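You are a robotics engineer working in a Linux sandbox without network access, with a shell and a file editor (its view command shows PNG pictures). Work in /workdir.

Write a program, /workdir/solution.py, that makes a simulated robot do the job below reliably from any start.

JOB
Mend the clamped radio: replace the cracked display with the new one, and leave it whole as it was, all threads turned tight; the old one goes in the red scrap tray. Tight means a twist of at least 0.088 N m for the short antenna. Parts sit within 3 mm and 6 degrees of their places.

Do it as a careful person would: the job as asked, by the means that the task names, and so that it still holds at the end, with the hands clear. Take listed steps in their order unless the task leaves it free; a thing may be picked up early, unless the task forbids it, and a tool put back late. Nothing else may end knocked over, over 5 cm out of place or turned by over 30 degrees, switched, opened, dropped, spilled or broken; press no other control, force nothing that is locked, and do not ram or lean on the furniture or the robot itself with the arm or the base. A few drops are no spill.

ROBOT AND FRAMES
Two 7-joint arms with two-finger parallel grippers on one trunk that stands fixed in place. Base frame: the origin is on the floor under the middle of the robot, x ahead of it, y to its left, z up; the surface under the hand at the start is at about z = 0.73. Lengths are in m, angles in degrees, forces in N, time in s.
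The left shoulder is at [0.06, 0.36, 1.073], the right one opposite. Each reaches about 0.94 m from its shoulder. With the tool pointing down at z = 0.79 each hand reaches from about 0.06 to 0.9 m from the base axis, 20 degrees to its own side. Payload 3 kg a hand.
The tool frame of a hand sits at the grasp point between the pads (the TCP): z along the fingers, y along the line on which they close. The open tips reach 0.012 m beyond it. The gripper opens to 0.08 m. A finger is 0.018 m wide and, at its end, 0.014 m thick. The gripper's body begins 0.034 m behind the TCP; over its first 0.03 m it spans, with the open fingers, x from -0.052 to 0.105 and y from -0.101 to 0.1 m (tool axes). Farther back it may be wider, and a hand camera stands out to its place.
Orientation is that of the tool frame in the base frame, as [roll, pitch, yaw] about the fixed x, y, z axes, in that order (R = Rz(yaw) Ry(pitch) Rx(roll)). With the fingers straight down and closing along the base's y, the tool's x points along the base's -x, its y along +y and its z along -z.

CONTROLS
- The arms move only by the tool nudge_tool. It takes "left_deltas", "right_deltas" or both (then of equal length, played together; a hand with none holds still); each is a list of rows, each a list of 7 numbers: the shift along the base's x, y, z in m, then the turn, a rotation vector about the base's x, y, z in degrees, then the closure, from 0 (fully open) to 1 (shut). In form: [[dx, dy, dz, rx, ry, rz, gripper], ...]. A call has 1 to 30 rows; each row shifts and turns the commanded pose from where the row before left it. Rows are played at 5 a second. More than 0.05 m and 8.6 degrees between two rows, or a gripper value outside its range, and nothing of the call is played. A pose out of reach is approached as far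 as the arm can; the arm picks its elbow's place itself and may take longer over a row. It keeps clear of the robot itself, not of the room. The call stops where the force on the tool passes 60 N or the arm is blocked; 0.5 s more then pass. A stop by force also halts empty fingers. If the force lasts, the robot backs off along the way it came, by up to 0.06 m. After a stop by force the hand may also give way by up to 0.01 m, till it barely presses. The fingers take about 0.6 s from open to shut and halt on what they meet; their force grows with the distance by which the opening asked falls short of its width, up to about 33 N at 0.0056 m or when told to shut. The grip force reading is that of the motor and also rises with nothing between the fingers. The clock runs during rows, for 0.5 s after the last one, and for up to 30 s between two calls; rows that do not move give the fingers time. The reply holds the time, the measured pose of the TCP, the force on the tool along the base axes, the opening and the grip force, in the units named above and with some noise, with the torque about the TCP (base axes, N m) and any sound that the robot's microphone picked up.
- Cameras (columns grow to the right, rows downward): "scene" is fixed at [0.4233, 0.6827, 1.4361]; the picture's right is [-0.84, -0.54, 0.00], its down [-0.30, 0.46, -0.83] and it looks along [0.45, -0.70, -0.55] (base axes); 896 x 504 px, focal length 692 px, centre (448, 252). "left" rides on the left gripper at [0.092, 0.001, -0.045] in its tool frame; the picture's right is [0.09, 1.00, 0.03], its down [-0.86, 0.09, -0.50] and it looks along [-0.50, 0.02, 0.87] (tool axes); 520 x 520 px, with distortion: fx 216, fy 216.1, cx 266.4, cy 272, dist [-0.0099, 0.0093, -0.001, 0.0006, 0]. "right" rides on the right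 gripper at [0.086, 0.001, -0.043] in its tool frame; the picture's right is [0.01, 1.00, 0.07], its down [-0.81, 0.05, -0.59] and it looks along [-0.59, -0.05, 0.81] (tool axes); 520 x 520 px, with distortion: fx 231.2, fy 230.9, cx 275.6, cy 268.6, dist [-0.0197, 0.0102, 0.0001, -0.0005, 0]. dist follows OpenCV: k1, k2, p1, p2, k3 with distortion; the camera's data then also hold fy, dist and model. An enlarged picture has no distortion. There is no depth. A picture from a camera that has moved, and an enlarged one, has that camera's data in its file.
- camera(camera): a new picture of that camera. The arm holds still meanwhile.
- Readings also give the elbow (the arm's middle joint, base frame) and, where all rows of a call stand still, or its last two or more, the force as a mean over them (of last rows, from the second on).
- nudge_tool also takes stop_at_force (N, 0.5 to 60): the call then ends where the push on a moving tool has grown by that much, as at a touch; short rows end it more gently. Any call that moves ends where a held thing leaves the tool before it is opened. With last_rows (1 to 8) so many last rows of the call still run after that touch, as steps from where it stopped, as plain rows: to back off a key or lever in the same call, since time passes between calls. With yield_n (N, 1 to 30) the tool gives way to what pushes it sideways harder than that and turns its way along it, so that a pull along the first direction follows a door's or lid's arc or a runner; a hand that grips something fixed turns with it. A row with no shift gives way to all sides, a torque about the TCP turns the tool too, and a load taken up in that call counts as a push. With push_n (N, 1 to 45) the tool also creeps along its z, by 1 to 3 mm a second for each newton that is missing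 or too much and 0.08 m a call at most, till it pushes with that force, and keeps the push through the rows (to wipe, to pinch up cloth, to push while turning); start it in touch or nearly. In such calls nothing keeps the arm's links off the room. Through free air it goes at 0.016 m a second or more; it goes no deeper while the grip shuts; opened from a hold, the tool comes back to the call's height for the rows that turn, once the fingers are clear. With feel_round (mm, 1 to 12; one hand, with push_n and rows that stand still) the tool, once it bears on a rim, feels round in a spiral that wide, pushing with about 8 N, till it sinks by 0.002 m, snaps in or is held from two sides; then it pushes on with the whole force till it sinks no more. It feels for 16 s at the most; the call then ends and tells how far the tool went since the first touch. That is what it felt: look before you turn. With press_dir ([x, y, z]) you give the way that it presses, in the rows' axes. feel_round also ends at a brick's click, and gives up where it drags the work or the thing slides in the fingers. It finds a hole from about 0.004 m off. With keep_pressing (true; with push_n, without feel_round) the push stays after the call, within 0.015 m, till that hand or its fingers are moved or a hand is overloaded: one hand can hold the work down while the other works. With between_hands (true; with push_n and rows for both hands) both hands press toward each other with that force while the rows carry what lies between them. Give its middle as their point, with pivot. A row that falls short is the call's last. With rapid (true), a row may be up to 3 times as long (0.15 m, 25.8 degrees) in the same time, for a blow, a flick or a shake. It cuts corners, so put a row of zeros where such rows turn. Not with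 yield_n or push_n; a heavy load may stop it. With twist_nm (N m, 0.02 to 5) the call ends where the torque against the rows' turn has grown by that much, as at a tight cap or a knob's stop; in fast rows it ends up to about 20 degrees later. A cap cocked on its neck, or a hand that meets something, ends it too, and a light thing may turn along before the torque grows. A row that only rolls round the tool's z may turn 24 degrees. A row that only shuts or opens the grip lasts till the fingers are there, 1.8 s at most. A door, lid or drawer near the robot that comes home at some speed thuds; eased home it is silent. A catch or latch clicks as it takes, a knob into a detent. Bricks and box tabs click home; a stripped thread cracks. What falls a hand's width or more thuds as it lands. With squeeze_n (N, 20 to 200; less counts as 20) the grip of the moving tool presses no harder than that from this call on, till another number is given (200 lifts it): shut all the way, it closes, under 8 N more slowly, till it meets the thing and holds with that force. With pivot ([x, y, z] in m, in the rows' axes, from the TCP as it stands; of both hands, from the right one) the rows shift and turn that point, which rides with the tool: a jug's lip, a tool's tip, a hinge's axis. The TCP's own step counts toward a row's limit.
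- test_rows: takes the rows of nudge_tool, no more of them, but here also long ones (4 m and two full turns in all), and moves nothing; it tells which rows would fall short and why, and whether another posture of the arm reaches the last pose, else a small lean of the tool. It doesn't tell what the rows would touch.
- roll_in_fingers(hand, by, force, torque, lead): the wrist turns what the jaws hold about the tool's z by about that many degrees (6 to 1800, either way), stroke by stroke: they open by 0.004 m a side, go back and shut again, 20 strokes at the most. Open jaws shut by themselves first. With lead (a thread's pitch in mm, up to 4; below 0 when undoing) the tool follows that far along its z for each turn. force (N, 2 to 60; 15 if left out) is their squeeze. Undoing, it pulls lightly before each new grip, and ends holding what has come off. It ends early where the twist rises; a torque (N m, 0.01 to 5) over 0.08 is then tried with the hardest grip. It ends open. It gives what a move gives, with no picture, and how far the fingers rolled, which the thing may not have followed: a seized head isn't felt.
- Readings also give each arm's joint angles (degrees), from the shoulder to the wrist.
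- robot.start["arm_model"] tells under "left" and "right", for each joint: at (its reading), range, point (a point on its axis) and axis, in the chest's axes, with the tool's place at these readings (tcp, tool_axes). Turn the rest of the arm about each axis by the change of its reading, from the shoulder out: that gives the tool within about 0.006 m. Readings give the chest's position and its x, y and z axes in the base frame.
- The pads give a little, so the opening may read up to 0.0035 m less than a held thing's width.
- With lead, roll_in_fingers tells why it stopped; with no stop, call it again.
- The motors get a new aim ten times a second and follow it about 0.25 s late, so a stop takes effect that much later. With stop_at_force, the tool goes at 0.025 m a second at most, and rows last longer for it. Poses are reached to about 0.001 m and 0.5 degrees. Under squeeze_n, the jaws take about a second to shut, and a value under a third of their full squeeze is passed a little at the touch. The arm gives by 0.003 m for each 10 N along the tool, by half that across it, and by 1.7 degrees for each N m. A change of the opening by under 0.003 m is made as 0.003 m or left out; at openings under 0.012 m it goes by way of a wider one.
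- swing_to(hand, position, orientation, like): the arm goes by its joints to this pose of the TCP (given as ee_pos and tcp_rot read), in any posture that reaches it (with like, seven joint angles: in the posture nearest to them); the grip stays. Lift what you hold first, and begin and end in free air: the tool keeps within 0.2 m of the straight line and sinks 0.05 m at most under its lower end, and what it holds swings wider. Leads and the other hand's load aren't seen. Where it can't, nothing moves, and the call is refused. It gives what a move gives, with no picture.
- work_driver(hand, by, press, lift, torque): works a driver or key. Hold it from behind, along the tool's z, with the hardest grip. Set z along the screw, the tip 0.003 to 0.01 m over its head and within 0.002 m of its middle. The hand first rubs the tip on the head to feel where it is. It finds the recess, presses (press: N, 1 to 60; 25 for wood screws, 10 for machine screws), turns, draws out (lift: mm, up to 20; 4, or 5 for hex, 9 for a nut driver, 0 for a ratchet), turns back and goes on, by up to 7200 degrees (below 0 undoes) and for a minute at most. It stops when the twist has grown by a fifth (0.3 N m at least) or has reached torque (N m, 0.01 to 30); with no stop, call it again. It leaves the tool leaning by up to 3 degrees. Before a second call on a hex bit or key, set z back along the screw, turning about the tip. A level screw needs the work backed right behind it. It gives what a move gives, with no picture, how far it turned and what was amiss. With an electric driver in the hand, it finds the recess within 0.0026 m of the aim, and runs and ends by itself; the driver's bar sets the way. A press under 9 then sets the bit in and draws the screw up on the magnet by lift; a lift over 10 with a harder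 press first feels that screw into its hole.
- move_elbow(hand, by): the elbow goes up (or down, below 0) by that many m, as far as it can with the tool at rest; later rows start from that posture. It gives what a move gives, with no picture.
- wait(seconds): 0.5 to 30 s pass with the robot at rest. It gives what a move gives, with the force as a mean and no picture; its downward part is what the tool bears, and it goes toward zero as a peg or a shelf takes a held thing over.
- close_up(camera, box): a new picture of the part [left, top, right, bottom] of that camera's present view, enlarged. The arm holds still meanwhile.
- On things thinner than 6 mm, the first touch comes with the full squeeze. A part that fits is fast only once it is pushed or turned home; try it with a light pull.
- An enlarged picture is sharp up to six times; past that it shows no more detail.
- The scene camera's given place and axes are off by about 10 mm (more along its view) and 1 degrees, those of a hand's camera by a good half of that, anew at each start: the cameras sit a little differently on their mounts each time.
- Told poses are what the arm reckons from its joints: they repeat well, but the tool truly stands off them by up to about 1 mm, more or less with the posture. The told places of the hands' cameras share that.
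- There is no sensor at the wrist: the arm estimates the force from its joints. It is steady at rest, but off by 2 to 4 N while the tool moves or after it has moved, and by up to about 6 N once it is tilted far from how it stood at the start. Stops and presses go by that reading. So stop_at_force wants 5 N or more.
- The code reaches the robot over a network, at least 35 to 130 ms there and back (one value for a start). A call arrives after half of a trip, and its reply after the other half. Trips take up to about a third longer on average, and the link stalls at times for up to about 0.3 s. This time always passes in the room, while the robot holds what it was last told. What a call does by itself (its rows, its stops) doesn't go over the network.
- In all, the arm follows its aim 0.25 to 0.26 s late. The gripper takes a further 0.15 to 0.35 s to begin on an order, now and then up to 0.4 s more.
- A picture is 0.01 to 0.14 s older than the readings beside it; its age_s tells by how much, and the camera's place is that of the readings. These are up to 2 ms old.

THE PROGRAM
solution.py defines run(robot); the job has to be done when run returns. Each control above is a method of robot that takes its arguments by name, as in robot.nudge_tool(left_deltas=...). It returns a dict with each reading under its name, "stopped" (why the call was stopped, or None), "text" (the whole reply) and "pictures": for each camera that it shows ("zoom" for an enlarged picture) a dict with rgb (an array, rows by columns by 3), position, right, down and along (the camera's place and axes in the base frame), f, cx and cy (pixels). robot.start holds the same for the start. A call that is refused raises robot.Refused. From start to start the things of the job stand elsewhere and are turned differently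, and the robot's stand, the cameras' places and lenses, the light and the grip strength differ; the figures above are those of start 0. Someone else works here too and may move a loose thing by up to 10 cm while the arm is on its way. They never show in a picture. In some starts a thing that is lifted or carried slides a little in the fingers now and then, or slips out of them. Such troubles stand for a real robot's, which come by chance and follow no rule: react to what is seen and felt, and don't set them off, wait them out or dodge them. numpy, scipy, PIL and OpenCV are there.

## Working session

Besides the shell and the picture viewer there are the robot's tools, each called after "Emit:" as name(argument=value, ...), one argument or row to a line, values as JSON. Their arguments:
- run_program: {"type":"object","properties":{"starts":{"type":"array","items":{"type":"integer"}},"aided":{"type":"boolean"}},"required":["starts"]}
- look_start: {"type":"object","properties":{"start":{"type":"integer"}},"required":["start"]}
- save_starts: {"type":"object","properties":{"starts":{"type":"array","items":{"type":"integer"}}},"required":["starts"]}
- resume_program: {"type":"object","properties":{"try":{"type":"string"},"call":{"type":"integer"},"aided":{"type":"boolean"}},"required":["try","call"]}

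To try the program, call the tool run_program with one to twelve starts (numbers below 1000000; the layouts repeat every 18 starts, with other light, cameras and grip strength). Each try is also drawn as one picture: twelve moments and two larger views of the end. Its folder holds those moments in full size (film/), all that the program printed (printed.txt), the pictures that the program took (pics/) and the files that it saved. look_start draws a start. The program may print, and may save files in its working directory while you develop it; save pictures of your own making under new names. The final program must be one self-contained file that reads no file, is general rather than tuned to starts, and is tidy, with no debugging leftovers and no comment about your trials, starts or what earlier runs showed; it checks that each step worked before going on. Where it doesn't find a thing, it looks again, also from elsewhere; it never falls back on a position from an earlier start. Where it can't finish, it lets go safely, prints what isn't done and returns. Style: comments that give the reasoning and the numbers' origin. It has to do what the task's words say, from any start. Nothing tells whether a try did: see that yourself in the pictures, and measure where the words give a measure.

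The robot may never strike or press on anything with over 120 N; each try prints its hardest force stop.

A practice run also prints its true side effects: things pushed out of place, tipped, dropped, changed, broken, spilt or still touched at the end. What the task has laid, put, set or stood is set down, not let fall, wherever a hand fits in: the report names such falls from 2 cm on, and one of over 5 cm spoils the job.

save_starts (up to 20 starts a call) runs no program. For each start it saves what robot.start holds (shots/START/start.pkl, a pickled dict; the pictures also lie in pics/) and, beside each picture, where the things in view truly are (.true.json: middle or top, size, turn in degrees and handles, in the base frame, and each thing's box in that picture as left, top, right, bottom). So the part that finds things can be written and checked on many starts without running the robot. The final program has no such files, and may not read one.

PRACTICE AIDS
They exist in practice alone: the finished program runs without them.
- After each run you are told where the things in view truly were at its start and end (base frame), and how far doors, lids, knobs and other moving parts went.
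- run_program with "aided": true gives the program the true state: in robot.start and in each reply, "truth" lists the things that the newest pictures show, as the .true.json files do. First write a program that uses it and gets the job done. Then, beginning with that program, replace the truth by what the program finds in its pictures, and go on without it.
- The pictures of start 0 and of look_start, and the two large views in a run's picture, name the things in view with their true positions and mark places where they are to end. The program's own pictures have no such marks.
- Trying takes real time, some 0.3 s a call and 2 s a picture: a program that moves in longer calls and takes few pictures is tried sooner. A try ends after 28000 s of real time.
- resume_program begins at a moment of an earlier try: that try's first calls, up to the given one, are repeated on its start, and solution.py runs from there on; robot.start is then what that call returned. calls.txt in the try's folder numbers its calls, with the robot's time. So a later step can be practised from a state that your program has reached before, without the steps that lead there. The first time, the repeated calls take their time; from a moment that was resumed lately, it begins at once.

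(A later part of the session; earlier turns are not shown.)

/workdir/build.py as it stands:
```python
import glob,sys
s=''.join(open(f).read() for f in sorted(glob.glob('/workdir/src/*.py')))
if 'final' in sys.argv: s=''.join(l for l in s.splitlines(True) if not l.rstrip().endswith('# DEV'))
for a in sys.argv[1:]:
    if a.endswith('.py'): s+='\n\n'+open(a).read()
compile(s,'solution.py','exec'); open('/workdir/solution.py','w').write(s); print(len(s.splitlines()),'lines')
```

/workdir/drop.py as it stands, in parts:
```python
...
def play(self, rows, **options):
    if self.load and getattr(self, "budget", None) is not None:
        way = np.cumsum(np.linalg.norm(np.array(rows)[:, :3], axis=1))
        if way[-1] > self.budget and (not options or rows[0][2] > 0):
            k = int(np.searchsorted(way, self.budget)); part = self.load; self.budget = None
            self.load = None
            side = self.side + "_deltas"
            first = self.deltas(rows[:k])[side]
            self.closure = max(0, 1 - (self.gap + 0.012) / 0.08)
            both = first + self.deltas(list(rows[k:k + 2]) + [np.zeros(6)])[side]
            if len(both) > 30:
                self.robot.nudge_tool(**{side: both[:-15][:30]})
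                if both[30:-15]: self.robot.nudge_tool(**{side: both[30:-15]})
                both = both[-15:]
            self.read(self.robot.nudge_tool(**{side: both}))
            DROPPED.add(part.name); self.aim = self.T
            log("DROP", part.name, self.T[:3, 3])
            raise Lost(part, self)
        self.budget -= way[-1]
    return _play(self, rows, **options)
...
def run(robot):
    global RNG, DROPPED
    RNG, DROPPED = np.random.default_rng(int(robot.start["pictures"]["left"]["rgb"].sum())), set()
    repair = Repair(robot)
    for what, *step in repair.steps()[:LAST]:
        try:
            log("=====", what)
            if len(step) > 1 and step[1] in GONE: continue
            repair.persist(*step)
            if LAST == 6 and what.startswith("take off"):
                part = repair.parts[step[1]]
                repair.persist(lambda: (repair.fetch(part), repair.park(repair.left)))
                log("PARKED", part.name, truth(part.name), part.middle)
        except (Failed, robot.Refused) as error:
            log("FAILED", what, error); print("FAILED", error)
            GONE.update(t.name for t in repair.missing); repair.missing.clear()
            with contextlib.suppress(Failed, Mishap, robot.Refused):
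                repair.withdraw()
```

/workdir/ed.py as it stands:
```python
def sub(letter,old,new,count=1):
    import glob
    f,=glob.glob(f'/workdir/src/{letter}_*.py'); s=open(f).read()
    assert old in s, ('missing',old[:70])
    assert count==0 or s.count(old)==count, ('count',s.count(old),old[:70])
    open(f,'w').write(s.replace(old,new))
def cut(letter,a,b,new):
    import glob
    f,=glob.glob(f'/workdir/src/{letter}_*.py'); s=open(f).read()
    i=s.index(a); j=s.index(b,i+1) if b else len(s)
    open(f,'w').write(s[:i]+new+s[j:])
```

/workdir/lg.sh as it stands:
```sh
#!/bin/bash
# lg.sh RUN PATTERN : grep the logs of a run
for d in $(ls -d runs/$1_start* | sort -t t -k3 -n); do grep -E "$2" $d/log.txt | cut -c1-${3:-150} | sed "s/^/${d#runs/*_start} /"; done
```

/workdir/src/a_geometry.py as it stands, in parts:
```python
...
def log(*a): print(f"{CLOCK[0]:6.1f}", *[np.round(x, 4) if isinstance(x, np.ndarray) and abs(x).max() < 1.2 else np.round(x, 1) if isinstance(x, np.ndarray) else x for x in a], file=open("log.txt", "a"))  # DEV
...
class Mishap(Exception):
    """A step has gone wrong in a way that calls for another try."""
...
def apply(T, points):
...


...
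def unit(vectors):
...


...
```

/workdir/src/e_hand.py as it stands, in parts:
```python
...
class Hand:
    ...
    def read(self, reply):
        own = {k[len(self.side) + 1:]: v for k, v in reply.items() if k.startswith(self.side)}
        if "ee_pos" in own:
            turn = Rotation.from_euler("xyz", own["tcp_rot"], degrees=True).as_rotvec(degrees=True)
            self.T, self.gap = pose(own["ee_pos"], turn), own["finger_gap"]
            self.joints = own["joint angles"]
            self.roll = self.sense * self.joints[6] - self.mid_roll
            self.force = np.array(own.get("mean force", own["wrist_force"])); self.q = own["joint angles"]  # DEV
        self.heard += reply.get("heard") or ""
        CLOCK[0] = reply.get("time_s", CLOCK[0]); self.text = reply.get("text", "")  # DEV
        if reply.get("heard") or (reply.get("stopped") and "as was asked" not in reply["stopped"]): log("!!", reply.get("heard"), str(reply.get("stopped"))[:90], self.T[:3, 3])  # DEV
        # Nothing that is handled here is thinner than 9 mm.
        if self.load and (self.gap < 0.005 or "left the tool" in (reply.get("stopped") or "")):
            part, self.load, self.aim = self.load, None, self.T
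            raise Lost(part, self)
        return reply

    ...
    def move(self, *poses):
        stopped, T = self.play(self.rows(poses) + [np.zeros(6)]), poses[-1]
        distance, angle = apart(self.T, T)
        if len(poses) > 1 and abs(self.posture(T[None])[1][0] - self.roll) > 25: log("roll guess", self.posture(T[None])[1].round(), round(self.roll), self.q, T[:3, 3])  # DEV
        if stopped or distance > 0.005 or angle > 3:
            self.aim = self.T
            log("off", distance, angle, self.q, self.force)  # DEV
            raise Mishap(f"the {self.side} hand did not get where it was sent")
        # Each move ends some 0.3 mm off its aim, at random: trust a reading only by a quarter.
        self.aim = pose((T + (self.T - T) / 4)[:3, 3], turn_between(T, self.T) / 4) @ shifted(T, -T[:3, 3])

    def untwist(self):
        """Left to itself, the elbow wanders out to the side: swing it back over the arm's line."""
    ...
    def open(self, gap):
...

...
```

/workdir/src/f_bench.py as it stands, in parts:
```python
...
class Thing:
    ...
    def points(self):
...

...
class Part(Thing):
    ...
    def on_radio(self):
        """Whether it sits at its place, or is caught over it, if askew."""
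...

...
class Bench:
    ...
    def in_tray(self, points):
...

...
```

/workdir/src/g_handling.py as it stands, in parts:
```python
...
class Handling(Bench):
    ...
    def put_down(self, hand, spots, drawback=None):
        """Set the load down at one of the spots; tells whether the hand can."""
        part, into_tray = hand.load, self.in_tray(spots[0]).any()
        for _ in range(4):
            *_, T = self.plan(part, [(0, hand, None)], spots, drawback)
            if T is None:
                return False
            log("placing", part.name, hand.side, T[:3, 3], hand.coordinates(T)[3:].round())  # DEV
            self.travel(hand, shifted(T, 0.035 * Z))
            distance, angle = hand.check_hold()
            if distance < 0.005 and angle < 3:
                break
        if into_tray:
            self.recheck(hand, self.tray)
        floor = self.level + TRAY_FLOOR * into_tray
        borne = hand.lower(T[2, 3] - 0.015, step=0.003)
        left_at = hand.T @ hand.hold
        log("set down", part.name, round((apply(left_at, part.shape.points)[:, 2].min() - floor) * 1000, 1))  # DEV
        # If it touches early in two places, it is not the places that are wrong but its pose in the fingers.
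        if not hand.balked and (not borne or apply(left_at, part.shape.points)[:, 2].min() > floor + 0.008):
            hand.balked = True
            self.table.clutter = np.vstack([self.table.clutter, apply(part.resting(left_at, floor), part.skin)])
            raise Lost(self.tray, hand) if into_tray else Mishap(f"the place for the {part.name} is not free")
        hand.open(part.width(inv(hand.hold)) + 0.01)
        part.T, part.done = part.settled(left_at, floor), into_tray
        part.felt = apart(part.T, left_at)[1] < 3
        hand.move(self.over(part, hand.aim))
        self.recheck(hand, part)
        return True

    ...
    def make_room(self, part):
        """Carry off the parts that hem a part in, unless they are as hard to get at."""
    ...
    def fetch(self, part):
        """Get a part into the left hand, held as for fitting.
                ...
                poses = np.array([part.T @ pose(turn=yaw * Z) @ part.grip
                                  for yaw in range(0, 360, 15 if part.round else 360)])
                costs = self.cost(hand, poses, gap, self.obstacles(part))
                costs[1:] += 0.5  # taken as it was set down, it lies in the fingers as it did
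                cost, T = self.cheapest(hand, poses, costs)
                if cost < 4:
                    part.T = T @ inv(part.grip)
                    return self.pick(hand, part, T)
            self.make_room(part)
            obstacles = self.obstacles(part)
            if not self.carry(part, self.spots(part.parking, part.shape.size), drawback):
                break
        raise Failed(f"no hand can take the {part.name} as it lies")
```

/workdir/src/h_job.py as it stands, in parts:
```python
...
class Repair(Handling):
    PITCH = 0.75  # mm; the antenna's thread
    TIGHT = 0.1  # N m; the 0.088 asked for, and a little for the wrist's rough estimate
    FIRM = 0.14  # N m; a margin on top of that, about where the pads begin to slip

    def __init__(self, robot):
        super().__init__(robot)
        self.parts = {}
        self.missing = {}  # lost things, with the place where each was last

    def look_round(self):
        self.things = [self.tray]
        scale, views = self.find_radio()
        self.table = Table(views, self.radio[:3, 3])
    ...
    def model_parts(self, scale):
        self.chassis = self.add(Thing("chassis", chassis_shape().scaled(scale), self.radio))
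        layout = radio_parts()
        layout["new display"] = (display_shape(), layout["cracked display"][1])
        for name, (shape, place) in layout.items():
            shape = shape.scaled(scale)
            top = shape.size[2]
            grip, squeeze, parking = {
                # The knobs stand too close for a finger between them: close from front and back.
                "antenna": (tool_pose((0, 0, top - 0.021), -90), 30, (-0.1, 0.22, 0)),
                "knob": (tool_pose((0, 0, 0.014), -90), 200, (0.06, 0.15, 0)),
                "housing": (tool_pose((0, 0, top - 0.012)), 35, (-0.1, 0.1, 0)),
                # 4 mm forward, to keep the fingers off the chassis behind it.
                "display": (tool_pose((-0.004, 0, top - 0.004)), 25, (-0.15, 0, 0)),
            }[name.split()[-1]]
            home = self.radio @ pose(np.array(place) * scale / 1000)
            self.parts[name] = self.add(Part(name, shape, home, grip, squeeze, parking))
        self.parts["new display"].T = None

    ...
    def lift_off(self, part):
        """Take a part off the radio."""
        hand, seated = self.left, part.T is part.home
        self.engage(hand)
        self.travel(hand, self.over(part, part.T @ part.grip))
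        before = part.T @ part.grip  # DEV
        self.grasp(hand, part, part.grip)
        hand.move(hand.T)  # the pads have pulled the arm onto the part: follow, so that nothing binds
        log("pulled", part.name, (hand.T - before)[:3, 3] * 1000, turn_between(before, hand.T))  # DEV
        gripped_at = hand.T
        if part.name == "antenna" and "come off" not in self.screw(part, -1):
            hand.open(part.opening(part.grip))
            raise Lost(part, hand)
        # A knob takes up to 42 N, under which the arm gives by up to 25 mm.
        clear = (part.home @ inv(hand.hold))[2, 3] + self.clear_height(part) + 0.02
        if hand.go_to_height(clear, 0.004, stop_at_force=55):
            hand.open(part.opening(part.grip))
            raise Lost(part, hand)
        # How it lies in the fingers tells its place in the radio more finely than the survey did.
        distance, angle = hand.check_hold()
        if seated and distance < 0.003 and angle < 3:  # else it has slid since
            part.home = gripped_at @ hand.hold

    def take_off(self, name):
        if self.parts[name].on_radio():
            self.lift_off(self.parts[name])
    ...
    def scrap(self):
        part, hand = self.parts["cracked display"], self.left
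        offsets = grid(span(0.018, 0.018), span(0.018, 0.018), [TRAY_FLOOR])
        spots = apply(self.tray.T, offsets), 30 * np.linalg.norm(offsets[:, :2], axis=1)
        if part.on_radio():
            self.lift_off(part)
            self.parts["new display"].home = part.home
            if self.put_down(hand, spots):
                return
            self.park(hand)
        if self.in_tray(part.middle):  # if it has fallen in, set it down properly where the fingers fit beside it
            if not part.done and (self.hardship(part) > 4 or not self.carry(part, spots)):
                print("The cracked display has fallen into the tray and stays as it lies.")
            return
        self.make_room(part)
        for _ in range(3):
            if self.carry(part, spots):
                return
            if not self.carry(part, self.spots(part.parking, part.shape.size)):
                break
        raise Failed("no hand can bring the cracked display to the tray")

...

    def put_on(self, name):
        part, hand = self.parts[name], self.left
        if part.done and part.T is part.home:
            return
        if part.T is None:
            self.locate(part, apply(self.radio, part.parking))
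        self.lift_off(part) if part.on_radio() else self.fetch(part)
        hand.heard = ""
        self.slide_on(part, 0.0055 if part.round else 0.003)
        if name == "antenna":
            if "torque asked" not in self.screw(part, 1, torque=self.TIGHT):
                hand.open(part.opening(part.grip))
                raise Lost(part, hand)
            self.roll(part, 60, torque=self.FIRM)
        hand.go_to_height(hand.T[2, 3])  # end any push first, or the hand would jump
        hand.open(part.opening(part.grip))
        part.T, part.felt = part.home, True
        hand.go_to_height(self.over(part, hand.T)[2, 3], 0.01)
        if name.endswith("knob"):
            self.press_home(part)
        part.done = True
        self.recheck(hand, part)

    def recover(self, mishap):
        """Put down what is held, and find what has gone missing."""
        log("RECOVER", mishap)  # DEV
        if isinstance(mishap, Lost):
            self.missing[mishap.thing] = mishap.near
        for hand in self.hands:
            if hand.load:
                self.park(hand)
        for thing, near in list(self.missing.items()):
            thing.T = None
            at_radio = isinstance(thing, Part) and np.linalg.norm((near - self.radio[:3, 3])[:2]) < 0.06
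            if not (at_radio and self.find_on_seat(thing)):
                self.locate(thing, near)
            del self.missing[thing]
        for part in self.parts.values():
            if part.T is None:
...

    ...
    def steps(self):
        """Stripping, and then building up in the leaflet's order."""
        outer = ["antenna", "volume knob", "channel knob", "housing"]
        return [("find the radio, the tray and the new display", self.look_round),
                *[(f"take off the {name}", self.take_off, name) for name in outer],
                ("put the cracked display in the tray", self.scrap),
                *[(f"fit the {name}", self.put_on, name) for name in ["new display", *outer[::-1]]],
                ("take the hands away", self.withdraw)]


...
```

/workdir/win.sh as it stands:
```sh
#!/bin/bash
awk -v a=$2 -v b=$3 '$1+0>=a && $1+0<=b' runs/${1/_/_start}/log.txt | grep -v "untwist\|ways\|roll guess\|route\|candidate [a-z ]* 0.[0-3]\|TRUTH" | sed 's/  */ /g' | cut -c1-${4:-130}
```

```bash
cd /workdir && ./win.sh 034_34 400 1500 170 | grep -v candidate | sed -n '/cracked display in the tray/,/=== fit/p'; for s in 46 52; do echo == $s; ./win.sh 027_$s 280 900 150 | grep -v candidate | sed -n '1,/=== fit/p'; done
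```

```text
 957.0 FAILED put the cracked display in the tray the right hand did not get where it was sent, also after trying again
 957.0 plan cracked display 11 3.5
 957.0 placing cracked display right [0.5012 0.3349 0.737 ] [ 30. -52. -150.]
 957.0 short: right hand would fall short: row 10, 11, 12, 13, 14, 15 (row 10: joint 2, 7 at its end (1 is at the shoulder); short by 0.001 m and 42.0 degrees; anot [ 0.5
 986.4 hold cracked display 0.89 [-5.3 -0. 5.7] [-0.1 3. 0. ]
 986.4 plan cracked display 11 2.3
 986.4 placing cracked display right [0.4989 0.293 0.7451] [-15. -55. 165.]
 990.5 hold cracked display 0.75 [ 0.8839 -0. -0.5811] [ 0.1 -0. -0.1]
 994.9 set down cracked display 7.7
 997.2 still cracked display 0.76 [ 0.1323 -0.549 0. ] 0.0
1007.1 ===== fit the new display
== 46
 281.2 set down housing -0.3
 283.7 still housing 0.93 [0.0452 0.3653 0. ] 0.4
 283.7 ===== put the cracked display in the tray
 294.0 close cracked display 0.0519 0.042 [ 0.7 -1.9 1. ]
 295.3 RECOVER the cracked display is not where it should be
 308.5 seat cracked display 0.67 [-0.7 -0.1 1.2]
 319.1 close cracked display 0.0419 0.042 [-1.5 0.6 -1. ]
 320.1 pulled cracked display [ 0.2737 -0.2177 -0.2014] [-0.098 -0.0198 0.1722]
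 324.8 hold cracked display 0.95 [1.8 0.1 0.2] [-0.2 0.1 0.2]
 324.8 plan cracked display 8 0.6
 324.8 placing cracked display left [ 0.6203 -0.0558 0.7305] [ -0. 0. -30.]
 328.7 hold cracked display 0.98 [-0.1435 0.0091 0.1784] [0. 0.4 0. ]
 328.7 still scrap tray 0.96 [-2.5 -1. 0. ] 0.1
 333.4 set down cracked display 0.4
 335.5 still cracked display 0.92 [0.8174 0.0823 0. ] 0.0
 335.5 ===== fit the new display
== 52
 280.3 pulled housing [-0.1162 0.5375 -0.4797] [ 0.2404 -0.2688 -0.0359]
 289.5 hold housing 0.81 [ 1.3 -0.2 -0.3] [ 0.1 0.3 -0.4]
 289.5 plan housing 7 0.0
 289.5 placing housing left [0.6306 0.2792 0.8164] [ -0. -0. -60.]
 294.6 hold housing 0.6 [ 0.0614 0.0174 -0.014 ] [-0. -0. -0.]
 299.5 set down housing 0.2
 302.2 still housing 0.91 [0.4618 0.1928 0. ] 0.1
 302.2 ===== put the cracked display in the tray
 318.2 close cracked display 0.0462 0.0422 [ 2.2 -4.9 -1. ]
 320.5 RECOVER the cracked display is not where it should be
 332.4 seat cracked display 0.71 [0.0689 0.9112 0.1664]
 344.4 close cracked display 0.0416 0.0422 [ 0.22 0.54 -0.77]
 345.4 pulled cracked display [-0.7965 0.0701 -0.2984] [ 0.1272 -0.1839 -0.0363]
 350.4 hold cracked display 0.96 [ 1.5 -0.1 0.1] [0.1 1. 0.3]
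 350.4 plan cracked display 9 0.4
 350.4 placing cracked display left [ 0.6155 -0.0768 0.7461] [ 0. 1. 165.]
 358.9 hold cracked display 0.97 [-0.0547 0.1523 0.1159] [-0. 0.1 0. ]
 358.9 still scrap tray 0.81 [-3. 3. 0.] 0.0
 363.8 set down cracked display 0.8
 366.2 still cracked display 0.86 [-1.1487 0.6832 0. ] 0.5
 366.2 ===== fit the new display
```

```bash
cd /workdir && for r in 030 031 032 033 034; do ./lg.sh $r ' off [0-9]|blocked|FAILED' 170 | sed "s/^/$r /"; done
```

```text
031 1  965.7 FAILED fit the volume knob no hand can take the volume knob as it lies
031 3  633.2 FAILED put the cracked display in the tray the cracked display was not found
031 8  674.6 FAILED fit the new display the new display was not found
031 10 1487.8 FAILED fit the channel knob the channel knob is not where it should be, also after trying again
031 11  988.9 FAILED fit the new display the new display is not where it should be, also after trying again
031 11 1289.3 FAILED fit the channel knob the channel knob was not found
031 16  795.8 FAILED put the cracked display in the tray the cracked display was not found
033 21  939.4 FAILED fit the channel knob no hand can take the channel knob as it lies
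033 22  381.0 FAILED take off the volume knob the volume knob was not found
033 22 3627.9 FAILED fit the channel knob the antenna is not where it should be, also after trying again
033 23  764.0 FAILED fit the channel knob no hand can take the channel knob as it lies
033 26  553.6 FAILED put the cracked display in the tray the cracked display was not found
033 26 1555.4 FAILED fit the channel knob no hand can take the channel knob as it lies
033 26 1824.7 FAILED fit the volume knob no hand can take the volume knob as it lies
033 28 1112.0 off 0.059025919976744036 28.41824497123399 [110.5, 84.7, -50.4, 133.2, 120.2, 19.3, -172.7] [ 0.2 -1.1  3.6]
033 32  654.6 off 0.3153810536874402 73.90118852525674 [77.4, -30.8, -71.3, 149.8, -90.5, 24.8, -208.3] [ 1.9 -0.9  2.5]
033 32  753.6 FAILED put the cracked display in the tray no hand can bring the cracked display to the tray
033 32 2931.6 FAILED fit the new display the new display does not go on, also after trying again
033 33  942.5 FAILED put the cracked display in the tray the cracked display was not found
033 33 2394.3 FAILED fit the antenna no hand can take the antenna as it lies
034 18  561.1 FAILED take off the housing the housing was not found
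034 18 2071.4 FAILED put the cracked display in the tray the cracked display is not where it should be, also after trying again
034 34  957.0 off 0.1405918958820722 27.564399623215913 [114.2, 98.6, -88.6, 106.2, 134.5, 62.2, -208.7] [-1.6 -1.3  0.2]
034 34  957.0 FAILED put the cracked display in the tray the right hand did not get where it was sent, also after trying again
034 39 1085.3 FAILED put the cracked display in the tray the cracked display is not where it should be, also after trying again
034 39 1770.3 off 0.009457388222313214 1.464363670266469 [3.6, 37.1, 8.9, 106.8, 65.1, 63.6, 41.3] [29.5 -5.1 -4.4]
034 39 1775.8 off 0.00936856445780251 1.5183462140708195 [-16.7, -21.8, -12.4, 159.1, 8.8, 24.4, -36.7] [ 0.1 -0.5  0.1]
034 40 1211.0 FAILED fit the housing no hand can take the housing as it lies
034 41 1733.3 FAILED fit the volume knob the volume knob was not found
034 41 1765.1 FAILED fit the antenna no hand can take the antenna as it lies
034 44 1784.2 FAILED fit the housing the housing is not where it should be, also after trying again
034 45  834.1 FAILED fit the channel knob no hand can take the channel knob as it lies
034 55  945.0 FAILED fit the volume knob no hand can take the volume knob as it lies
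034 56  995.0 FAILED put the cracked display in the tray the cracked display is not where it should be, also after trying again
```

```bash
cd /workdir && awk '$1+0>=395 && $1+0<=960' runs/034_start34/log.txt | grep -v "candidate\|ways\|untwist" | sed 's/  */ /g' | cut -c1-210; echo ==== 44;  ./win.sh 034_44 1000 1800 150 | grep -v candidate | sed -n '/fit the housing/,$p' | head -70
```

```text
 397.7 hold cracked display 0.96 [ 1.7 -0.1 0.2] [ 0.2 0. -0.3]
 397.7 plan cracked display 8 0.6
 397.7 placing cracked display left [ 0.6127 -0.0746 0.747 ] [ -0. -0. -75.]
 397.7 route 23 23 23 23 23 23 23 23 23 23 23 23 23
 400.1 DROP cracked display [0.6195 0.029 0.9321]
 400.1 RECOVER the cracked display is not where it should be
 411.5 seat cracked display 0.28 [-1.1 1.2 6.7]
 450.4 locate cracked display 0.58 [ 0.5777 -0.0678 0.7151]
 450.4 TRUTH cracked display ([0.593, -0.076, 0.715], 90, -116.0, [0.71, 0.721], None) found [ 0.596 -0.0767 0.7151]
 474.5 plan cracked display 809 6.1
 474.5 pick cracked display right [ 0.6108 -0.0839 0.7253] [ 13. 27. 154.]
 481.2 mount right [ 2.5 -4.1 2.1] 0.98
 490.2 still cracked display 0.32 [-4. 1.9 0. ] 0.1
 490.2 RECOVER the cracked display is not where it should be
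 540.6 locate cracked display 0.65 [ 0.5768 -0.0674 0.7151]
 540.6 TRUTH cracked display ([0.593, -0.076, 0.715], 90, -116.0, [0.71, 0.721], None) found [ 0.5952 -0.0763 0.7151]
 566.2 plan cracked display 756 11.3
 566.2 pick cracked display right [ 0.61 -0.0835 0.7253] [ 13. 27. 154.]
 575.6 still cracked display 0.31 [-4.7 2.3 0. ] 0.0
 575.6 RECOVER the cracked display is not where it should be
 629.0 locate cracked display 0.61 [ 0.5774 -0.0672 0.7151]
 629.0 TRUTH cracked display ([0.593, -0.076, 0.715], 90, -116.0, [0.71, 0.721], None) found [ 0.5958 -0.0762 0.7151]
 658.4 plan cracked display 827 11.8
 658.4 pick cracked display right [ 0.6105 -0.0834 0.7253] [ 6. 29. 169.]
 668.9 still cracked display 0.35 [-4. 0.5 0. ] 0.2
 668.9 RECOVER the cracked display is not where it should be
 723.0 locate cracked display 0.58 [ 0.577 -0.0675 0.7151]
 723.0 TRUTH cracked display ([0.593, -0.076, 0.715], 90, -116.0, [0.71, 0.721], None) found [ 0.5954 -0.0765 0.7151]
 750.3 plan cracked display 756 13.2
 750.3 pick cracked display right [ 0.6102 -0.0836 0.7253] [ 4. 20. 169.]
 760.2 still cracked display 0.7 [-1.4 0.2 0. ] 0.6
 765.7 RECOVER the cracked display is not where it should be
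 818.4 locate cracked display 0.63 [ 0.5774 -0.0682 0.7151]
 818.4 TRUTH cracked display ([0.594, -0.076, 0.715], 90, -115.0, [0.71, 0.721], None) found [ 0.5958 -0.077 0.7151]
 843.1 plan cracked display 820 14.0
 843.1 pick cracked display left [ 0.6106 -0.0841 0.7253] [ 4. 9. -25.]
 852.5 still cracked display 0.91 [-1.4 0.6 0. ] 0.0
 861.5 close cracked display 0.0416 0.0421 1
 862.6 plan cracked display 9 10.6
 862.6 placing cracked display left [ 0.6159 -0.1055 0.7253] [ 9. -5. -120.]
 862.6 route 6 6 6 6 6 6 6 6 6 6 6 6 6 6 6 6 6
 868.2 hold cracked display 0.72 [-0.2028 -0.0226 0.1994] [-0.1 -0.6 -0.2]
 868.2 still scrap tray 0.97 [-2.8 1.7 0. ] 0.5
 871.8 set down cracked display 18.3
 871.8 RECOVER the scrap tray is not where it should be
 871.8 plan cracked display 9 8.3
 871.8 placing cracked display left [ 0.53 -0.0064 0.7219] [ 11. 0. -90.]
 871.8 route 10 10 10 10 10 10 10 10 5
 875.7 hold cracked display 0.72 [ 0.0858 -0.0113 -0.1409] [-0.3 -0.1 0. ]
 880.4 set down cracked display -0.4
 882.7 still cracked display 0.95 [0.0556 0.1583 0. ] 0.1
 899.4 tray size [0.102 0.0781 0.022 ]
 899.4 locate scrap tray 0.76 [ 0.6135 -0.0773 0.7062]
 899.4 TRUTH scrap tray ([0.611, -0.077, 0.717], 0, -143.0, [0.706, 0.729], None) found [ 0.6135 -0.0773 0.7172]
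 910.2 plan cracked display 433 4.0
 910.2 pick cracked display right [ 0.53 -0.0069 0.7218] [30. -0. 90.]
 917.4 still cracked display 0.74 [ 0.7 -4.1 0. ] 0.0
 925.2 close cracked display 0.0416 0.0421 1
 926.4 plan cracked display 11 2.3
 926.4 placing cracked display right [ 0.6183 -0.0857 0.7465] [ 52. 30. -60.]
 926.4 route 3 3 3 9 9 9 9 9 9 9 9 9 9 9 9 9 9 9 9 9 9 9 9 9 9 6 5 8
 934.4 hold cracked display 0.99 [ 5.3 0. -2.5] [-0. -0. 0.1]
 934.4 plan cracked display 11 2.8
 934.4 placing cracked display right [ 0.6186 -0.086 0.7407] [ 52. 30. -60.]
 934.4 route 8 7
 936.1 hold cracked display 1.0 [ 0.1163 0. -0.0601] [0. 0. 0.]
 936.1 still scrap tray 0.97 [ 0.7049 -1.0074 0. ] 0.3
 940.2 set down cracked display 10.3
 940.2 RECOVER the scrap tray is not where it should be
 940.2 plan cracked display 11 3.5
 940.2 placing cracked display right [0.5012 0.3349 0.737 ] [ 30. -52. -150.]
 940.2 route 20 20 20 20 20 20 20 20 20 20 20 20 20 20 20 20 20 20 20 20 20 20 20 20 20 20
 957.0 roll guess [31.] 164 [114.2, 98.6, -88.6, 106.2, 134.5, 62.2, -208.7] [0.5012 0.3349 0.9058]
 957.0 off 0.1405918958820722 27.564399623215913 [114.2, 98.6, -88.6, 106.2, 134.5, 62.2, -208.7] [-1.6 -1.3 0.2]
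 957.0 FAILED put the cracked display in the tray the right hand did not get where it was sent, also after trying again
 957.0 plan cracked display 11 3.5
 957.0 placing cracked display right [0.5012 0.3349 0.737 ] [ 30. -52. -150.]
 957.0 short: right hand would fall short: row 10, 11, 12, 13, 14, 15 (row 10: joint 2, 7 at its end (1 is at the shoulder); short by 0.001 m and 42.0 degrees; anot [ 0.5 0.3 0.8 30.1 -51.5 -143.5]
 957.0 route raised
 957.0 route 29 29 29 29 29 29 29 29 29 29 29 29 29 29 29 29 29 29 29 29 29 29 29 29 29 29 29 29 29 29 29 29 29 29 29 29 29 29 29 29 29 29 29 29 29 29 29 29 29 29 29 29 29 29 29 29 29
==== 44
1784.2 FAILED fit the housing the housing is not where it should be, also after trying again
1787.2 ===== fit the channel knob
1787.2 plan channel knob 130 9.7
1787.2 pick channel knob left [0.7962 0.0552 0.7074] [ 6. -8. -144.]
1795.3 still channel knob 0.87 [0.3999 0.5131 0. ] 0.0
```

```bash
cd /workdir && grep -v "candidate\|ways\|untwist\|route" runs/034_start44/log.txt | sed -n '/take off the housing/,/put the cracked/p;/=== fit the housing/,/=== fit the channel/p' | sed 's/  */ /g' | cut -c1-170 | head -80; echo ==== 40;  grep -v "candidate\|ways\|untwist\|route" runs/034_start40/log.txt | sed -n '/ radio 0/p;/take off the housing/,/put the cracked/p;/=== fit the housing/,/=== fit the channel/p' | sed 's/  */ /g' | cut -c1-170 | head -60
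```

```text
 413.4 ===== take off the housing
 432.1 close housing 0.0587 0.0592 1
 433.1 pulled housing [ 0.142 -0.3931 -0.2969] [ 0.007 -0.0998 -0.1932]
 441.8 hold housing 0.83 [ 0.7184 -0.0032 -0.7429] [-0. 0.1 -0.5]
 441.8 plan housing 7 0.0
 441.8 placing housing left [0.4802 0.1794 0.7911] [ -0. 0. -75.]
 445.7 !! thud, thud None [0.5217 0.1565 0.9668]
 445.7 DROP housing [0.5217 0.1565 0.9668]
 445.7 RECOVER the housing is not where it should be
 448.6 !! thud None [0.4297 0.38 1.1198]
 494.1 locate housing 0.49 [0.5795 0.5837 0.7113]
 574.3 locate housing 0.51 [0.578 0.5846 0.7113]
 574.3 TRUTH housing ([0.034, 0.311, 0.017], 90, -120.0, [-0.002, 0.036], None) found [0.5224 0.5783 0.7113]
 574.3 ===== put the cracked display in the tray
 888.9 ===== fit the housing
 895.0 plan housing 31 3.6
 895.0 pick housing left [0.4786 0.5733 0.7113] [ 0. -0. 6.]
 899.6 still housing 0.03 [0.9 1.3 0. ] 1.2
 899.6 RECOVER the housing is not where it should be
 950.5 locate housing 0.48 [0.5781 0.5846 0.7113]
1026.0 locate housing 0.5 [0.5805 0.5837 0.7113]
1026.0 TRUTH housing ([0.034, 0.311, 0.017], 90, -120.0, [-0.002, 0.036], None) found [0.5248 0.5773 0.7113]
1061.7 plan housing 58 3.3
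1061.7 pick housing left [0.5248 0.5773 0.7113] [ 1. -10. 7.]
1066.0 still housing 0.16 [-8.8 7.1 0. ] 0.2
1066.0 RECOVER the housing is not where it should be
1108.0 locate housing 0.5 [0.5794 0.5846 0.7113]
1108.0 TRUTH housing ([0.034, 0.311, 0.017], 90, -120.0, [-0.002, 0.036], None) found [0.5237 0.5783 0.7113]
1141.6 plan housing 31 5.3
1141.6 pick housing left [0.5237 0.5783 0.7113] [ 0. -0. 6.]
1146.2 still housing 0.14 [-0.1 9. 0. ] 0.3
1146.2 RECOVER the housing is not where it should be
1191.8 locate housing 0.48 [0.5779 0.5848 0.7113]
1267.0 locate housing 0.5 [0.5804 0.5836 0.7113]
1267.0 TRUTH housing ([0.034, 0.311, 0.017], 90, -120.0, [-0.002, 0.036], None) found [0.5248 0.5772 0.7113]
1301.0 plan housing 66 6.1
1301.0 pick housing left [0.481 0.5721 0.7113] [-1. 10. 7.]
1305.8 still housing 0.14 [-5.6 5.2 0. ] 0.1
1305.8 RECOVER the housing is not where it should be
1348.8 locate housing 0.51 [0.5791 0.5838 0.7113]
1348.8 TRUTH housing ([0.034, 0.311, 0.017], 90, -120.0, [-0.002, 0.036], None) found [0.5234 0.5774 0.7113]
1382.3 plan housing 31 8.6
1382.3 pick housing left [0.4797 0.5724 0.7113] [ 0. -0. 7.]
1387.0 still housing 0.15 [-10.7 5.4 0. ] 0.2
1387.0 RECOVER the housing is not where it should be
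1431.3 locate housing 0.48 [0.5781 0.5847 0.7113]
1505.7 locate housing 0.48 [0.5807 0.5834 0.7113]
1505.7 TRUTH housing ([0.034, 0.311, 0.017], 90, -120.0, [-0.002, 0.036], None) found [0.525 0.577 0.7113]
1541.2 plan housing 66 6.4
1541.2 pick housing left [0.4812 0.5719 0.7113] [ 1. -10. 7.]
1545.7 still housing 0.07 [-5.7 -1.8 0. ] 2.0
1545.7 RECOVER the housing is not where it should be
1588.8 locate housing 0.51 [0.5792 0.5849 0.7113]
1588.8 TRUTH housing ([0.034, 0.311, 0.017], 90, -120.0, [-0.002, 0.036], None) found [0.5235 0.5785 0.7113]
1622.5 plan housing 31 9.3
1622.5 pick housing left [0.5235 0.5785 0.7113] [ 1. -10. 7.]
1626.8 still housing 0.17 [-7.2 6.2 0. ] 0.2
1626.8 RECOVER the housing is not where it should be
1673.1 locate housing 0.48 [0.5779 0.585 0.7113]
1745.9 locate housing 0.48 [0.5805 0.5837 0.7113]
1745.9 TRUTH housing ([0.034, 0.311, 0.017], 90, -120.0, [-0.002, 0.036], None) found [0.5248 0.5779 0.7113]
1780.1 plan housing 66 4.3
1780.1 pick housing left [0.5248 0.5779 0.7113] [ 2. -20. 6.]
1784.2 still housing 0.04 [-2.8 3.2 0. ] 1.4
1784.2 FAILED fit the housing the housing is not where it should be, also after trying again
1787.2 ===== fit the channel knob
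==== 40
 25.9 radio 0.64 [0.5578 0.0077 0.7298] [0.9716 0.9716 1.0341]
 42.6 radio 0.75 [0.5582 0.0078 0.7265] -1.9 [0.9955 0.9955 1.0549]
 303.9 ===== take off the housing
 317.6 close housing 0.0592 0.0597 1
 318.6 pulled housing [ 0.1784 0.1857 -0.0378] [ 0.0999 -0.0032 0.0871]
 327.9 hold housing 0.83 [ 0.2397 -0.1975 -0.5375] [ 0.1 0.1 -0.5]
 327.9 plan housing 7 0.0
 327.9 placing housing left [0.4401 0.0899 0.8412] [ -0. -0. -75.]
 331.4 !! thud None [0.4785 0.0634 0.9736]
 331.4 DROP housing [0.4785 0.0634 0.9736]
 331.4 RECOVER the housing is not where it should be
 334.0 !! thud, thud None [0.4092 0.2982 1.1196]
 385.1 locate housing 0.35 [0.7652 0.0334 0.758 ]
 469.7 locate housing 0.37 [0.7654 0.0396 0.758 ]
 552.6 locate housing 0.38 [0.7674 0.0422 0.7548]
 552.6 TRUTH housing ([0.695, 0.086, 0.027], 90, -39.0, [0.007, 0.046], None) found [ 0.7555 -0.0193 0.763 ]
 552.6 ===== put the cracked display in the tray
 939.2 ===== fit the housing
 945.8 plan housing 16 7.4
 945.8 pick housing right [ 0.7459 -0.0691 0.7783] [ 38. -33. -131.]
 954.7 still housing 0.09 [0. 1.3 0. ] 0.2
 954.7 RECOVER the housing is not where it should be
1017.4 locate housing 0.37 [ 0.757 -0.0649 0.758 ]
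1097.3 locate housing 0.38 [0.765 0.034 0.758]
1176.0 locate housing 0.35 [ 0.7543 -0.0912 0.758 ]
1176.0 TRUTH housing ([0.695, 0.086, 0.027], 90, -39.0, [0.007, 0.046], None) found [ 0.7597 -0.0283 0.758 ]
1211.0 plan housing 0 inf
1211.0 FAILED fit the housing no hand can take the housing as it lies
1211.0 ===== fit the channel knob
```

```bash
cd /workdir && for d in runs/0*_start*; do if [ -f $d/log.txt ] && ! grep -q "TRUTH" $d/log.txt; then grep -A2 "left the tool" $d/log.txt | grep RECOVER | sed "s/^/${d#runs/} /"; fi; done | awk '{$2="";print}' | sed 's/is not where.*//; s/RECOVER the//' | awk '{ $1=""; print}' | sort | uniq -c; ls -d runs/*/ | while read d; do [ -f $d/log.txt ] && ! grep -q TRUTH $d/log.txt && echo $d; done | wc -l; cat dev.py | head -80
```

```text
      1  RECOVER new display
      3  antenna
      2  channel knob
      6  housing
      3  new display
      2  volume knob
52
import pickle,cv2,glob,numpy as np
def load(f):
    d=pickle.load(open(f,'rb'))
    for e in d['log']: e['pic']['rgb']=cv2.imdecode(e['pic']['rgb'],1)
    return d
def sheet(ims,out,cols,w=None):
    if w: ims=[cv2.resize(i,(w,int(w*i.shape[0]/i.shape[1])),interpolation=cv2.INTER_AREA) for i in ims]
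    ims=[np.dstack([i]*3) if i.ndim==2 else i for i in ims]
    H=max(i.shape[0] for i in ims);W=max(i.shape[1] for i in ims); m=np.zeros((H*((len(ims)+cols-1)//cols),W*cols,3),np.uint8)
    for i,im in enumerate(ims): m[i//cols*H:i//cols*H+im.shape[0],i%cols*W:i%cols*W+im.shape[1]]=im
    cv2.imwrite(out,m[...,::-1])
def use(*names,into=None):
    import inspect
    g=into if into is not None else inspect.stack()[1][0].f_globals
    for f in sorted(glob.glob('/workdir/src/*.py')):
        if not names or f.split('/')[-1][0] in names[0]: exec(compile(open(f).read(),f,'exec'),g)
def sets(pat='runs/01[01]_*/data.pkl'): return sorted(glob.glob(pat),key=lambda f:int(f.split('start')[1].split('/')[0]))
np.set_printoptions(precision=4,suppress=True,linewidth=200)
def draw(view,shape,pts,g,im=None,col=(255,0,0),sp=0.0015):
    im=view.rgb.copy() if im is None else im
    o=g['Outline'](view,shape,pts,sp)
    for u,n in zip(view.project(o.points(pts)),o.outward):
        cv2.line(im,tuple(np.round(u).astype(int).tolist()),tuple(np.round(u+3*n).astype(int).tolist()),col,1)
    return im
def views_of(f,g,tags,side=None):
    C=pickle.load(open('/workdir/cal.pkl','rb')); d=load(f); out=[]
    for e in d['log']:
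        if e['tag'] in tags and side in (None,e['side']):
            v=g['View'](e['pic'],C[f,e['side']]); T=g['pose'](e['p']); T[:3,:3]=e['R']
            for b in g['finger_bodies'](e['gap']): v.hide(g['apply'](T,b))
            out.append(v)
    return out,d['truth']
def kept(run,g,tag=None):
    def un(x):
        if isinstance(x,dict) and 'VIEW' in x:
            v=g['View'].__new__(g['View']); v.__dict__.update(x['VIEW']); v.rgb=cv2.imdecode(v.rgb,1); v.usable=cv2.imdecode(v.usable,0); return v
        return [un(y) for y in x] if isinstance(x,list) else x
    f=open(f'{run}/keep.pkl','rb')
    while True:
        try: t,c,x=pickle.load(f)
        except EOFError: return
        if tag in (None,t): yield t,c,un(x)
def thaw(run,g,k=-1):
    s=min(kept(run,g,'bench'),key=lambda e:abs(e[1]-k))[2]
    def mk(cls,d): o=g[cls].__new__(g[cls]); o.__dict__.update(d); return o
    B=mk('Repair',dict(radio=s['radio'],level=s['level'],table=mk('Table',s['table'])))
    for k,d in s['hands'].items():
        h=mk('Hand',d); h.load=None; h.reaches=lambda poses: True; setattr(B,k,h)
    B.things=[mk(c,{**d,'shape':mk('Shape',d['shape'])}) for c,d in s['things']]; B.parts={t.name:t for t in B.things}; B.tray=B.parts['scrap tray']
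    B.failures=[]; B.hands=(B.right,B.left); B.chassis=B.parts['chassis']; B.engage=lambda h: None; g['keep']=lambda t,x:x; g['log']=print
    return B
def plan_view(B,scale=1500):
    im=np.zeros((int(.8*scale),int(1.0*scale),3),np.uint8)
    for cloud,ch in ((B.table.clutter,0),(B.known(),1)):
        for p in cloud[np.argsort(cloud[:,2])]:
            c=[0,0,0]; c[ch]=int(min(255,80+(p[2]-B.level)*2500)); cv2.circle(im,(int((0.55-p[1])*scale),int((1.1-p[0])*scale)),3,c,-1)
    return im
def unpack(x,g):
    if isinstance(x,dict) and 'VIEW' in x:
        v=g['View'].__new__(g['View']); v.__dict__.update(x['VIEW']); v.rgb=cv2.imdecode(v.rgb,1); v.usable=cv2.imdecode(v.usable,0); return v
    return [unpack(y,g) for y in x] if isinstance(x,(list,tuple)) else x
def bench_of(s,g):
    def mk(cls,d): o=g[cls].__new__(g[cls]); o.__dict__.update(d); return o
    B=mk('Repair',dict(radio=s['radio'],level=s['level'],table=mk('Table',s['table'])))
    for k,d in s['hands'].items():
        h=mk('Hand',d); h.load=None; h.reaches=lambda poses: True; setattr(B,k,h)
    B.things=[mk(c,{**d,'shape':mk('Shape',d['shape'])}) for c,d in s['things']]; B.parts={t.name:t for t in B.things}; B.tray=B.parts['scrap tray']
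    B.failures=[]; B.hands=(B.right,B.left); B.chassis=B.parts['chassis']; B.engage=lambda h: None; g['keep']=lambda t,x:x; g['log']=lambda *a:None
    return B
def case(name,g):
    c=pickle.load(open(name if name.endswith('pkl') else f'/workdir/cases/{name}.pkl','rb')); c['rounds']=unpack(c['rounds'],g); c['B']=bench_of(c['bench'],g); c['part']=c['B'].parts[c['name']]; c['part'].T=None; c['B'].fixtures=c['fix']
    return c
```

View /workdir/start0/pics/000_scene.png

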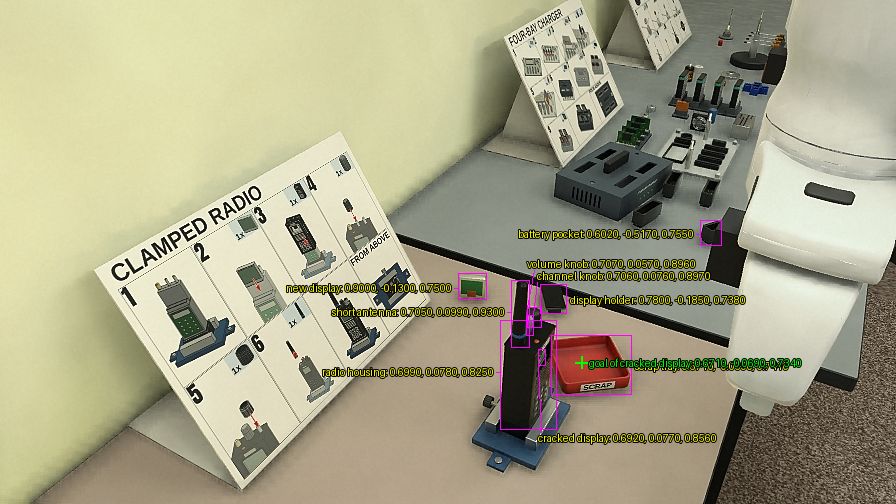

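```bash
cd /workdir && grep -E "=====|DROP|TRUTH (antenna|vol)|gone|!!|FAILED| radio 0" runs/034_start41/log.txt | sed 's/  */ /g' | cut -c1-150 | head -50; echo; for r in 031 033 034; do for d in runs/${r}_start*; do python3 - $d <<'E'
import sys,re,ast
last={}
for l in open(sys.argv[1]+'/log.txt'):
    m=re.match(r'\s*([\d.]+) TRUTH (antenna|\w+ knob) (\(.*\)) found',l)
    if m:
        t=ast.literal_eval(m[3]); n=m[2]
        if n in last and last[n][1][1]>45:
            d=sum((a-b)**2 for a,b in zip(t[0],last[n][1][0]))**.5
            if d>0.008: print(sys.argv[1][5:],n,last[n][0],m[1],round(d,3),t[0])
        last[n]=(m[1],t)
    m=re.match(r'\s*([\d.]+) close (antenna|\w+ knob)',l)
    if m: last.pop(m[2],None)
E
done; done
```

```text
 0.0 ===== find the radio, the tray and the new display
 28.5 radio 0.6 [0.7123 0.0682 0.7261] [0.9997 0.9997 0.9129]
 47.0 radio 0.81 [0.7122 0.0681 0.7244] -14.7 [1.0314 1.0314 0.922 ]
 99.1 ===== take off the antenna
 233.5 !! None it has come off its thread and is still held [0.7241 0.0861 0.9355]
 239.4 !! thud None [0.6892 0.228 0.9679]
 239.4 DROP antenna [0.6892 0.228 0.9679]
 271.1 TRUTH antenna ([0.659, 0.185, 0.731], 92, -46.0, [0.719, 0.744], None) found [0.6645 0.1908 0.7326]
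 271.1 ===== take off the volume knob
 292.1 !! pop None [0.7128 0.0449 0.9164]
 296.1 DROP volume knob [0.8007 0.1859 0.7726]
 330.3 TRUTH volume knob ([0.787, 0.269, 0.733], 87, -10.0, [0.72, 0.745], None) found [0.7872 0.2696 0.7333]
 330.3 ===== take off the channel knob
 349.3 !! pop None [0.7179 0.0644 0.9167]
 360.7 ===== take off the housing
 395.6 ===== put the cracked display in the tray
 417.0 !! thud None [ 0.7862 -0.0138 0.9364]
 417.0 DROP cracked display [ 0.7862 -0.0138 0.9364]
 465.8 ===== fit the new display
 520.0 DROP new display [0.5899 0.05 0.7935]
 634.5 ===== fit the housing
 652.6 !! thud None [0.6861 0.1681 1.0025]
 652.6 DROP housing [0.6861 0.1681 1.0025]
 655.8 !! thud, thud None [0.4093 0.3575 1.1207]
 810.5 ===== fit the channel knob
 825.6 !! None stopped in row 3 (left hand): the held thing left the tool; the commanded pose is now the [0.8098 0.2 0.7575]
 843.4 gone antenna
 989.0 TRUTH antenna ([0.231, 0.173, 0.012], 92, 131.0, [-0.001, 0.025], None) found [0.8563 0.6654 0.749 ]
1038.6 !! thud None [0.7456 0.1049 0.9176]
1038.6 DROP channel knob [0.7456 0.1049 0.9176]
1191.5 !! snap stopped in row 19 (left hand): the force on the tool changed by as much as was asked; the [0.7188 0.0647 0.8986]
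1192.5 ===== fit the volume knob
1249.9 !! thud stopped in row 12 (left hand): the held thing left the tool; the commanded pose is now the [0.7349 0.1227 0.9268]
1390.8 TRUTH volume knob ([0.771, 0.474, 0.742], 76, -11.0, [0.728, 0.756], 1249.9) found [0.7255 0.136 0.7333]
1558.2 TRUTH volume knob ([0.771, 0.474, 0.742], 76, -11.0, [0.728, 0.756], 1249.9) found [0.7243 0.1399 0.7333]
1733.3 TRUTH volume knob ([0.771, 0.474, 0.742], 76, -11.0, [0.728, 0.756], 1249.9) found None
1733.3 FAILED fit the volume knob the volume knob was not found
1765.1 ===== fit the antenna
1765.1 FAILED fit the antenna no hand can take the antenna as it lies
1765.1 ===== take the hands away

031_start10 antenna 253.5 1660.3 0.077 [0.498, 0.208, 0.734]
033_start19 antenna 403.8 1124.7 0.014 [0.689, 0.25, 0.73]
034_start41 antenna 271.1 989.0 0.837 [0.231, 0.173, 0.012]
```

```bash
cd /workdir && cp -r src src_v6 && cat > e1.py <<'E'
from ed import *
# give way after an unplanned touch
sub('e','''            self.joints = own["joint angles"]
''','''            self.joints, self.force = own["joint angles"], np.array(own["wrist_force"])
''')
sub('e','''            self.force = np.array(own.get("mean force", own["wrist_force"])); self.q = own["joint angles"]  # DEV
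''','''            self.q = own["joint angles"]  # DEV
''')
sub('e','''            self.aim = self.T
            log("off", distance, angle, self.q, self.force)  # DEV
''','''            log("off", distance, angle, self.q, self.force)  # DEV
            if np.linalg.norm(self.force) > 10:  # give way, or the next move would drag along what was met
                back = 0.005 * unit(self.force) + (0 if stopped else (self.T - T)[:3, 3])
                self.play([[*back / 4, 0, 0, 0]] * 4)
            self.aim = self.T
''')
# the tray
cut('h','''        if self.in_tray(part.middle):  # if it has fallen''','''        self.make_room(part)
        for _ in range(3):''','''        if self.in_tray(part.middle) and part.points[:, 2].min() < self.level + 0.012:  # not across the rim
            if not part.done:
                print("The cracked display slipped and fell into the tray; it stays as it lies.")
            return
''')
sub('g','''        # If it touches early in two places, it is not the places that are wrong but its pose in the fingers.
        if not hand.balked and (not borne or apply(left_at, part.shape.points)[:, 2].min() > floor + 0.008):
''','''        # In the tray, slanting fingers may meet the rim first, when the part is already below it.
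        early = apply(left_at, part.shape.points)[:, 2].min() - floor > (0.014 if into_tray else 0.008)
        # If it touches early in two places, it is not the places that are wrong but its pose in the fingers.
        if not hand.balked and (early or not borne):
''')
# knobs that come off again
sub('h','''    FIRM = 0.14  # N m; a margin on top of that, about where the pads begin to slip
''','''    FIRM = 0.14  # N m; a margin on top of that, about where the pads begin to slip
    ORDER = ["new display", "housing", "channel knob", "volume knob", "antenna"]  # the leaflet's
''')
sub('h','''            part.home = gripped_at @ hand.hold

''','''            part.home = gripped_at @ hand.hold
        hand.heard = ""

''')
sub('h','''    def put_on(self, name):
''','''    def listen(self):
        """A knob pops as it comes off: if that was heard unasked, the fitted ones have to be looked for."""
        heard = self.left.heard + self.right.heard
        self.left.heard = self.right.heard = ""
        knobs = [part for name, part in self.parts.items() if part.done and name.endswith("knob")]
        if knobs and "pop" in heard:
            for knob in knobs:
                knob.done, self.missing[knob] = False, knob.home[:3, 3]
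            raise Mishap("a knob has come off again")

    def put_on(self, name):
''')
sub('h','''        self.lift_off(part) if part.on_radio() else self.fetch(part)
        hand.heard = ""
''','''        if part.on_radio():
            self.lift_off(part)
        else:
            self.fetch(part)
        self.listen()
''')
sub('h','''    def recover(self, mishap):
''','''    def build_up(self, last):
        """Fit a part, and before it any earlier one that has come off again."""
        for name in self.ORDER[:self.ORDER.index(last) + 1]:
            self.put_on(name)

    def recover(self, mishap):
''')
cut('h','''        """Stripping, and then building up''','''                ("take the hands away"''','''        return [("find the radio, the tray and the new display", self.look_round),
                *[(f"take off the {name}", self.take_off, name) for name in self.ORDER[:0:-1]],
                ("put the cracked display in the tray", self.scrap),
                *[(f"fit the {name}", self.build_up, name) for name in self.ORDER],
''')
sub('h','35, (-0.1, 0.1, 0)),','35, (-0.05, 0.12, 0)),')
E
python e1.py && python build.py && sed -i 's/            repair.persist(\*step)/            repair.persist(*([repair.put_on, step[1]] if what.startswith("fit") else step))/' drop.py
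```

```text
1951 lines
```

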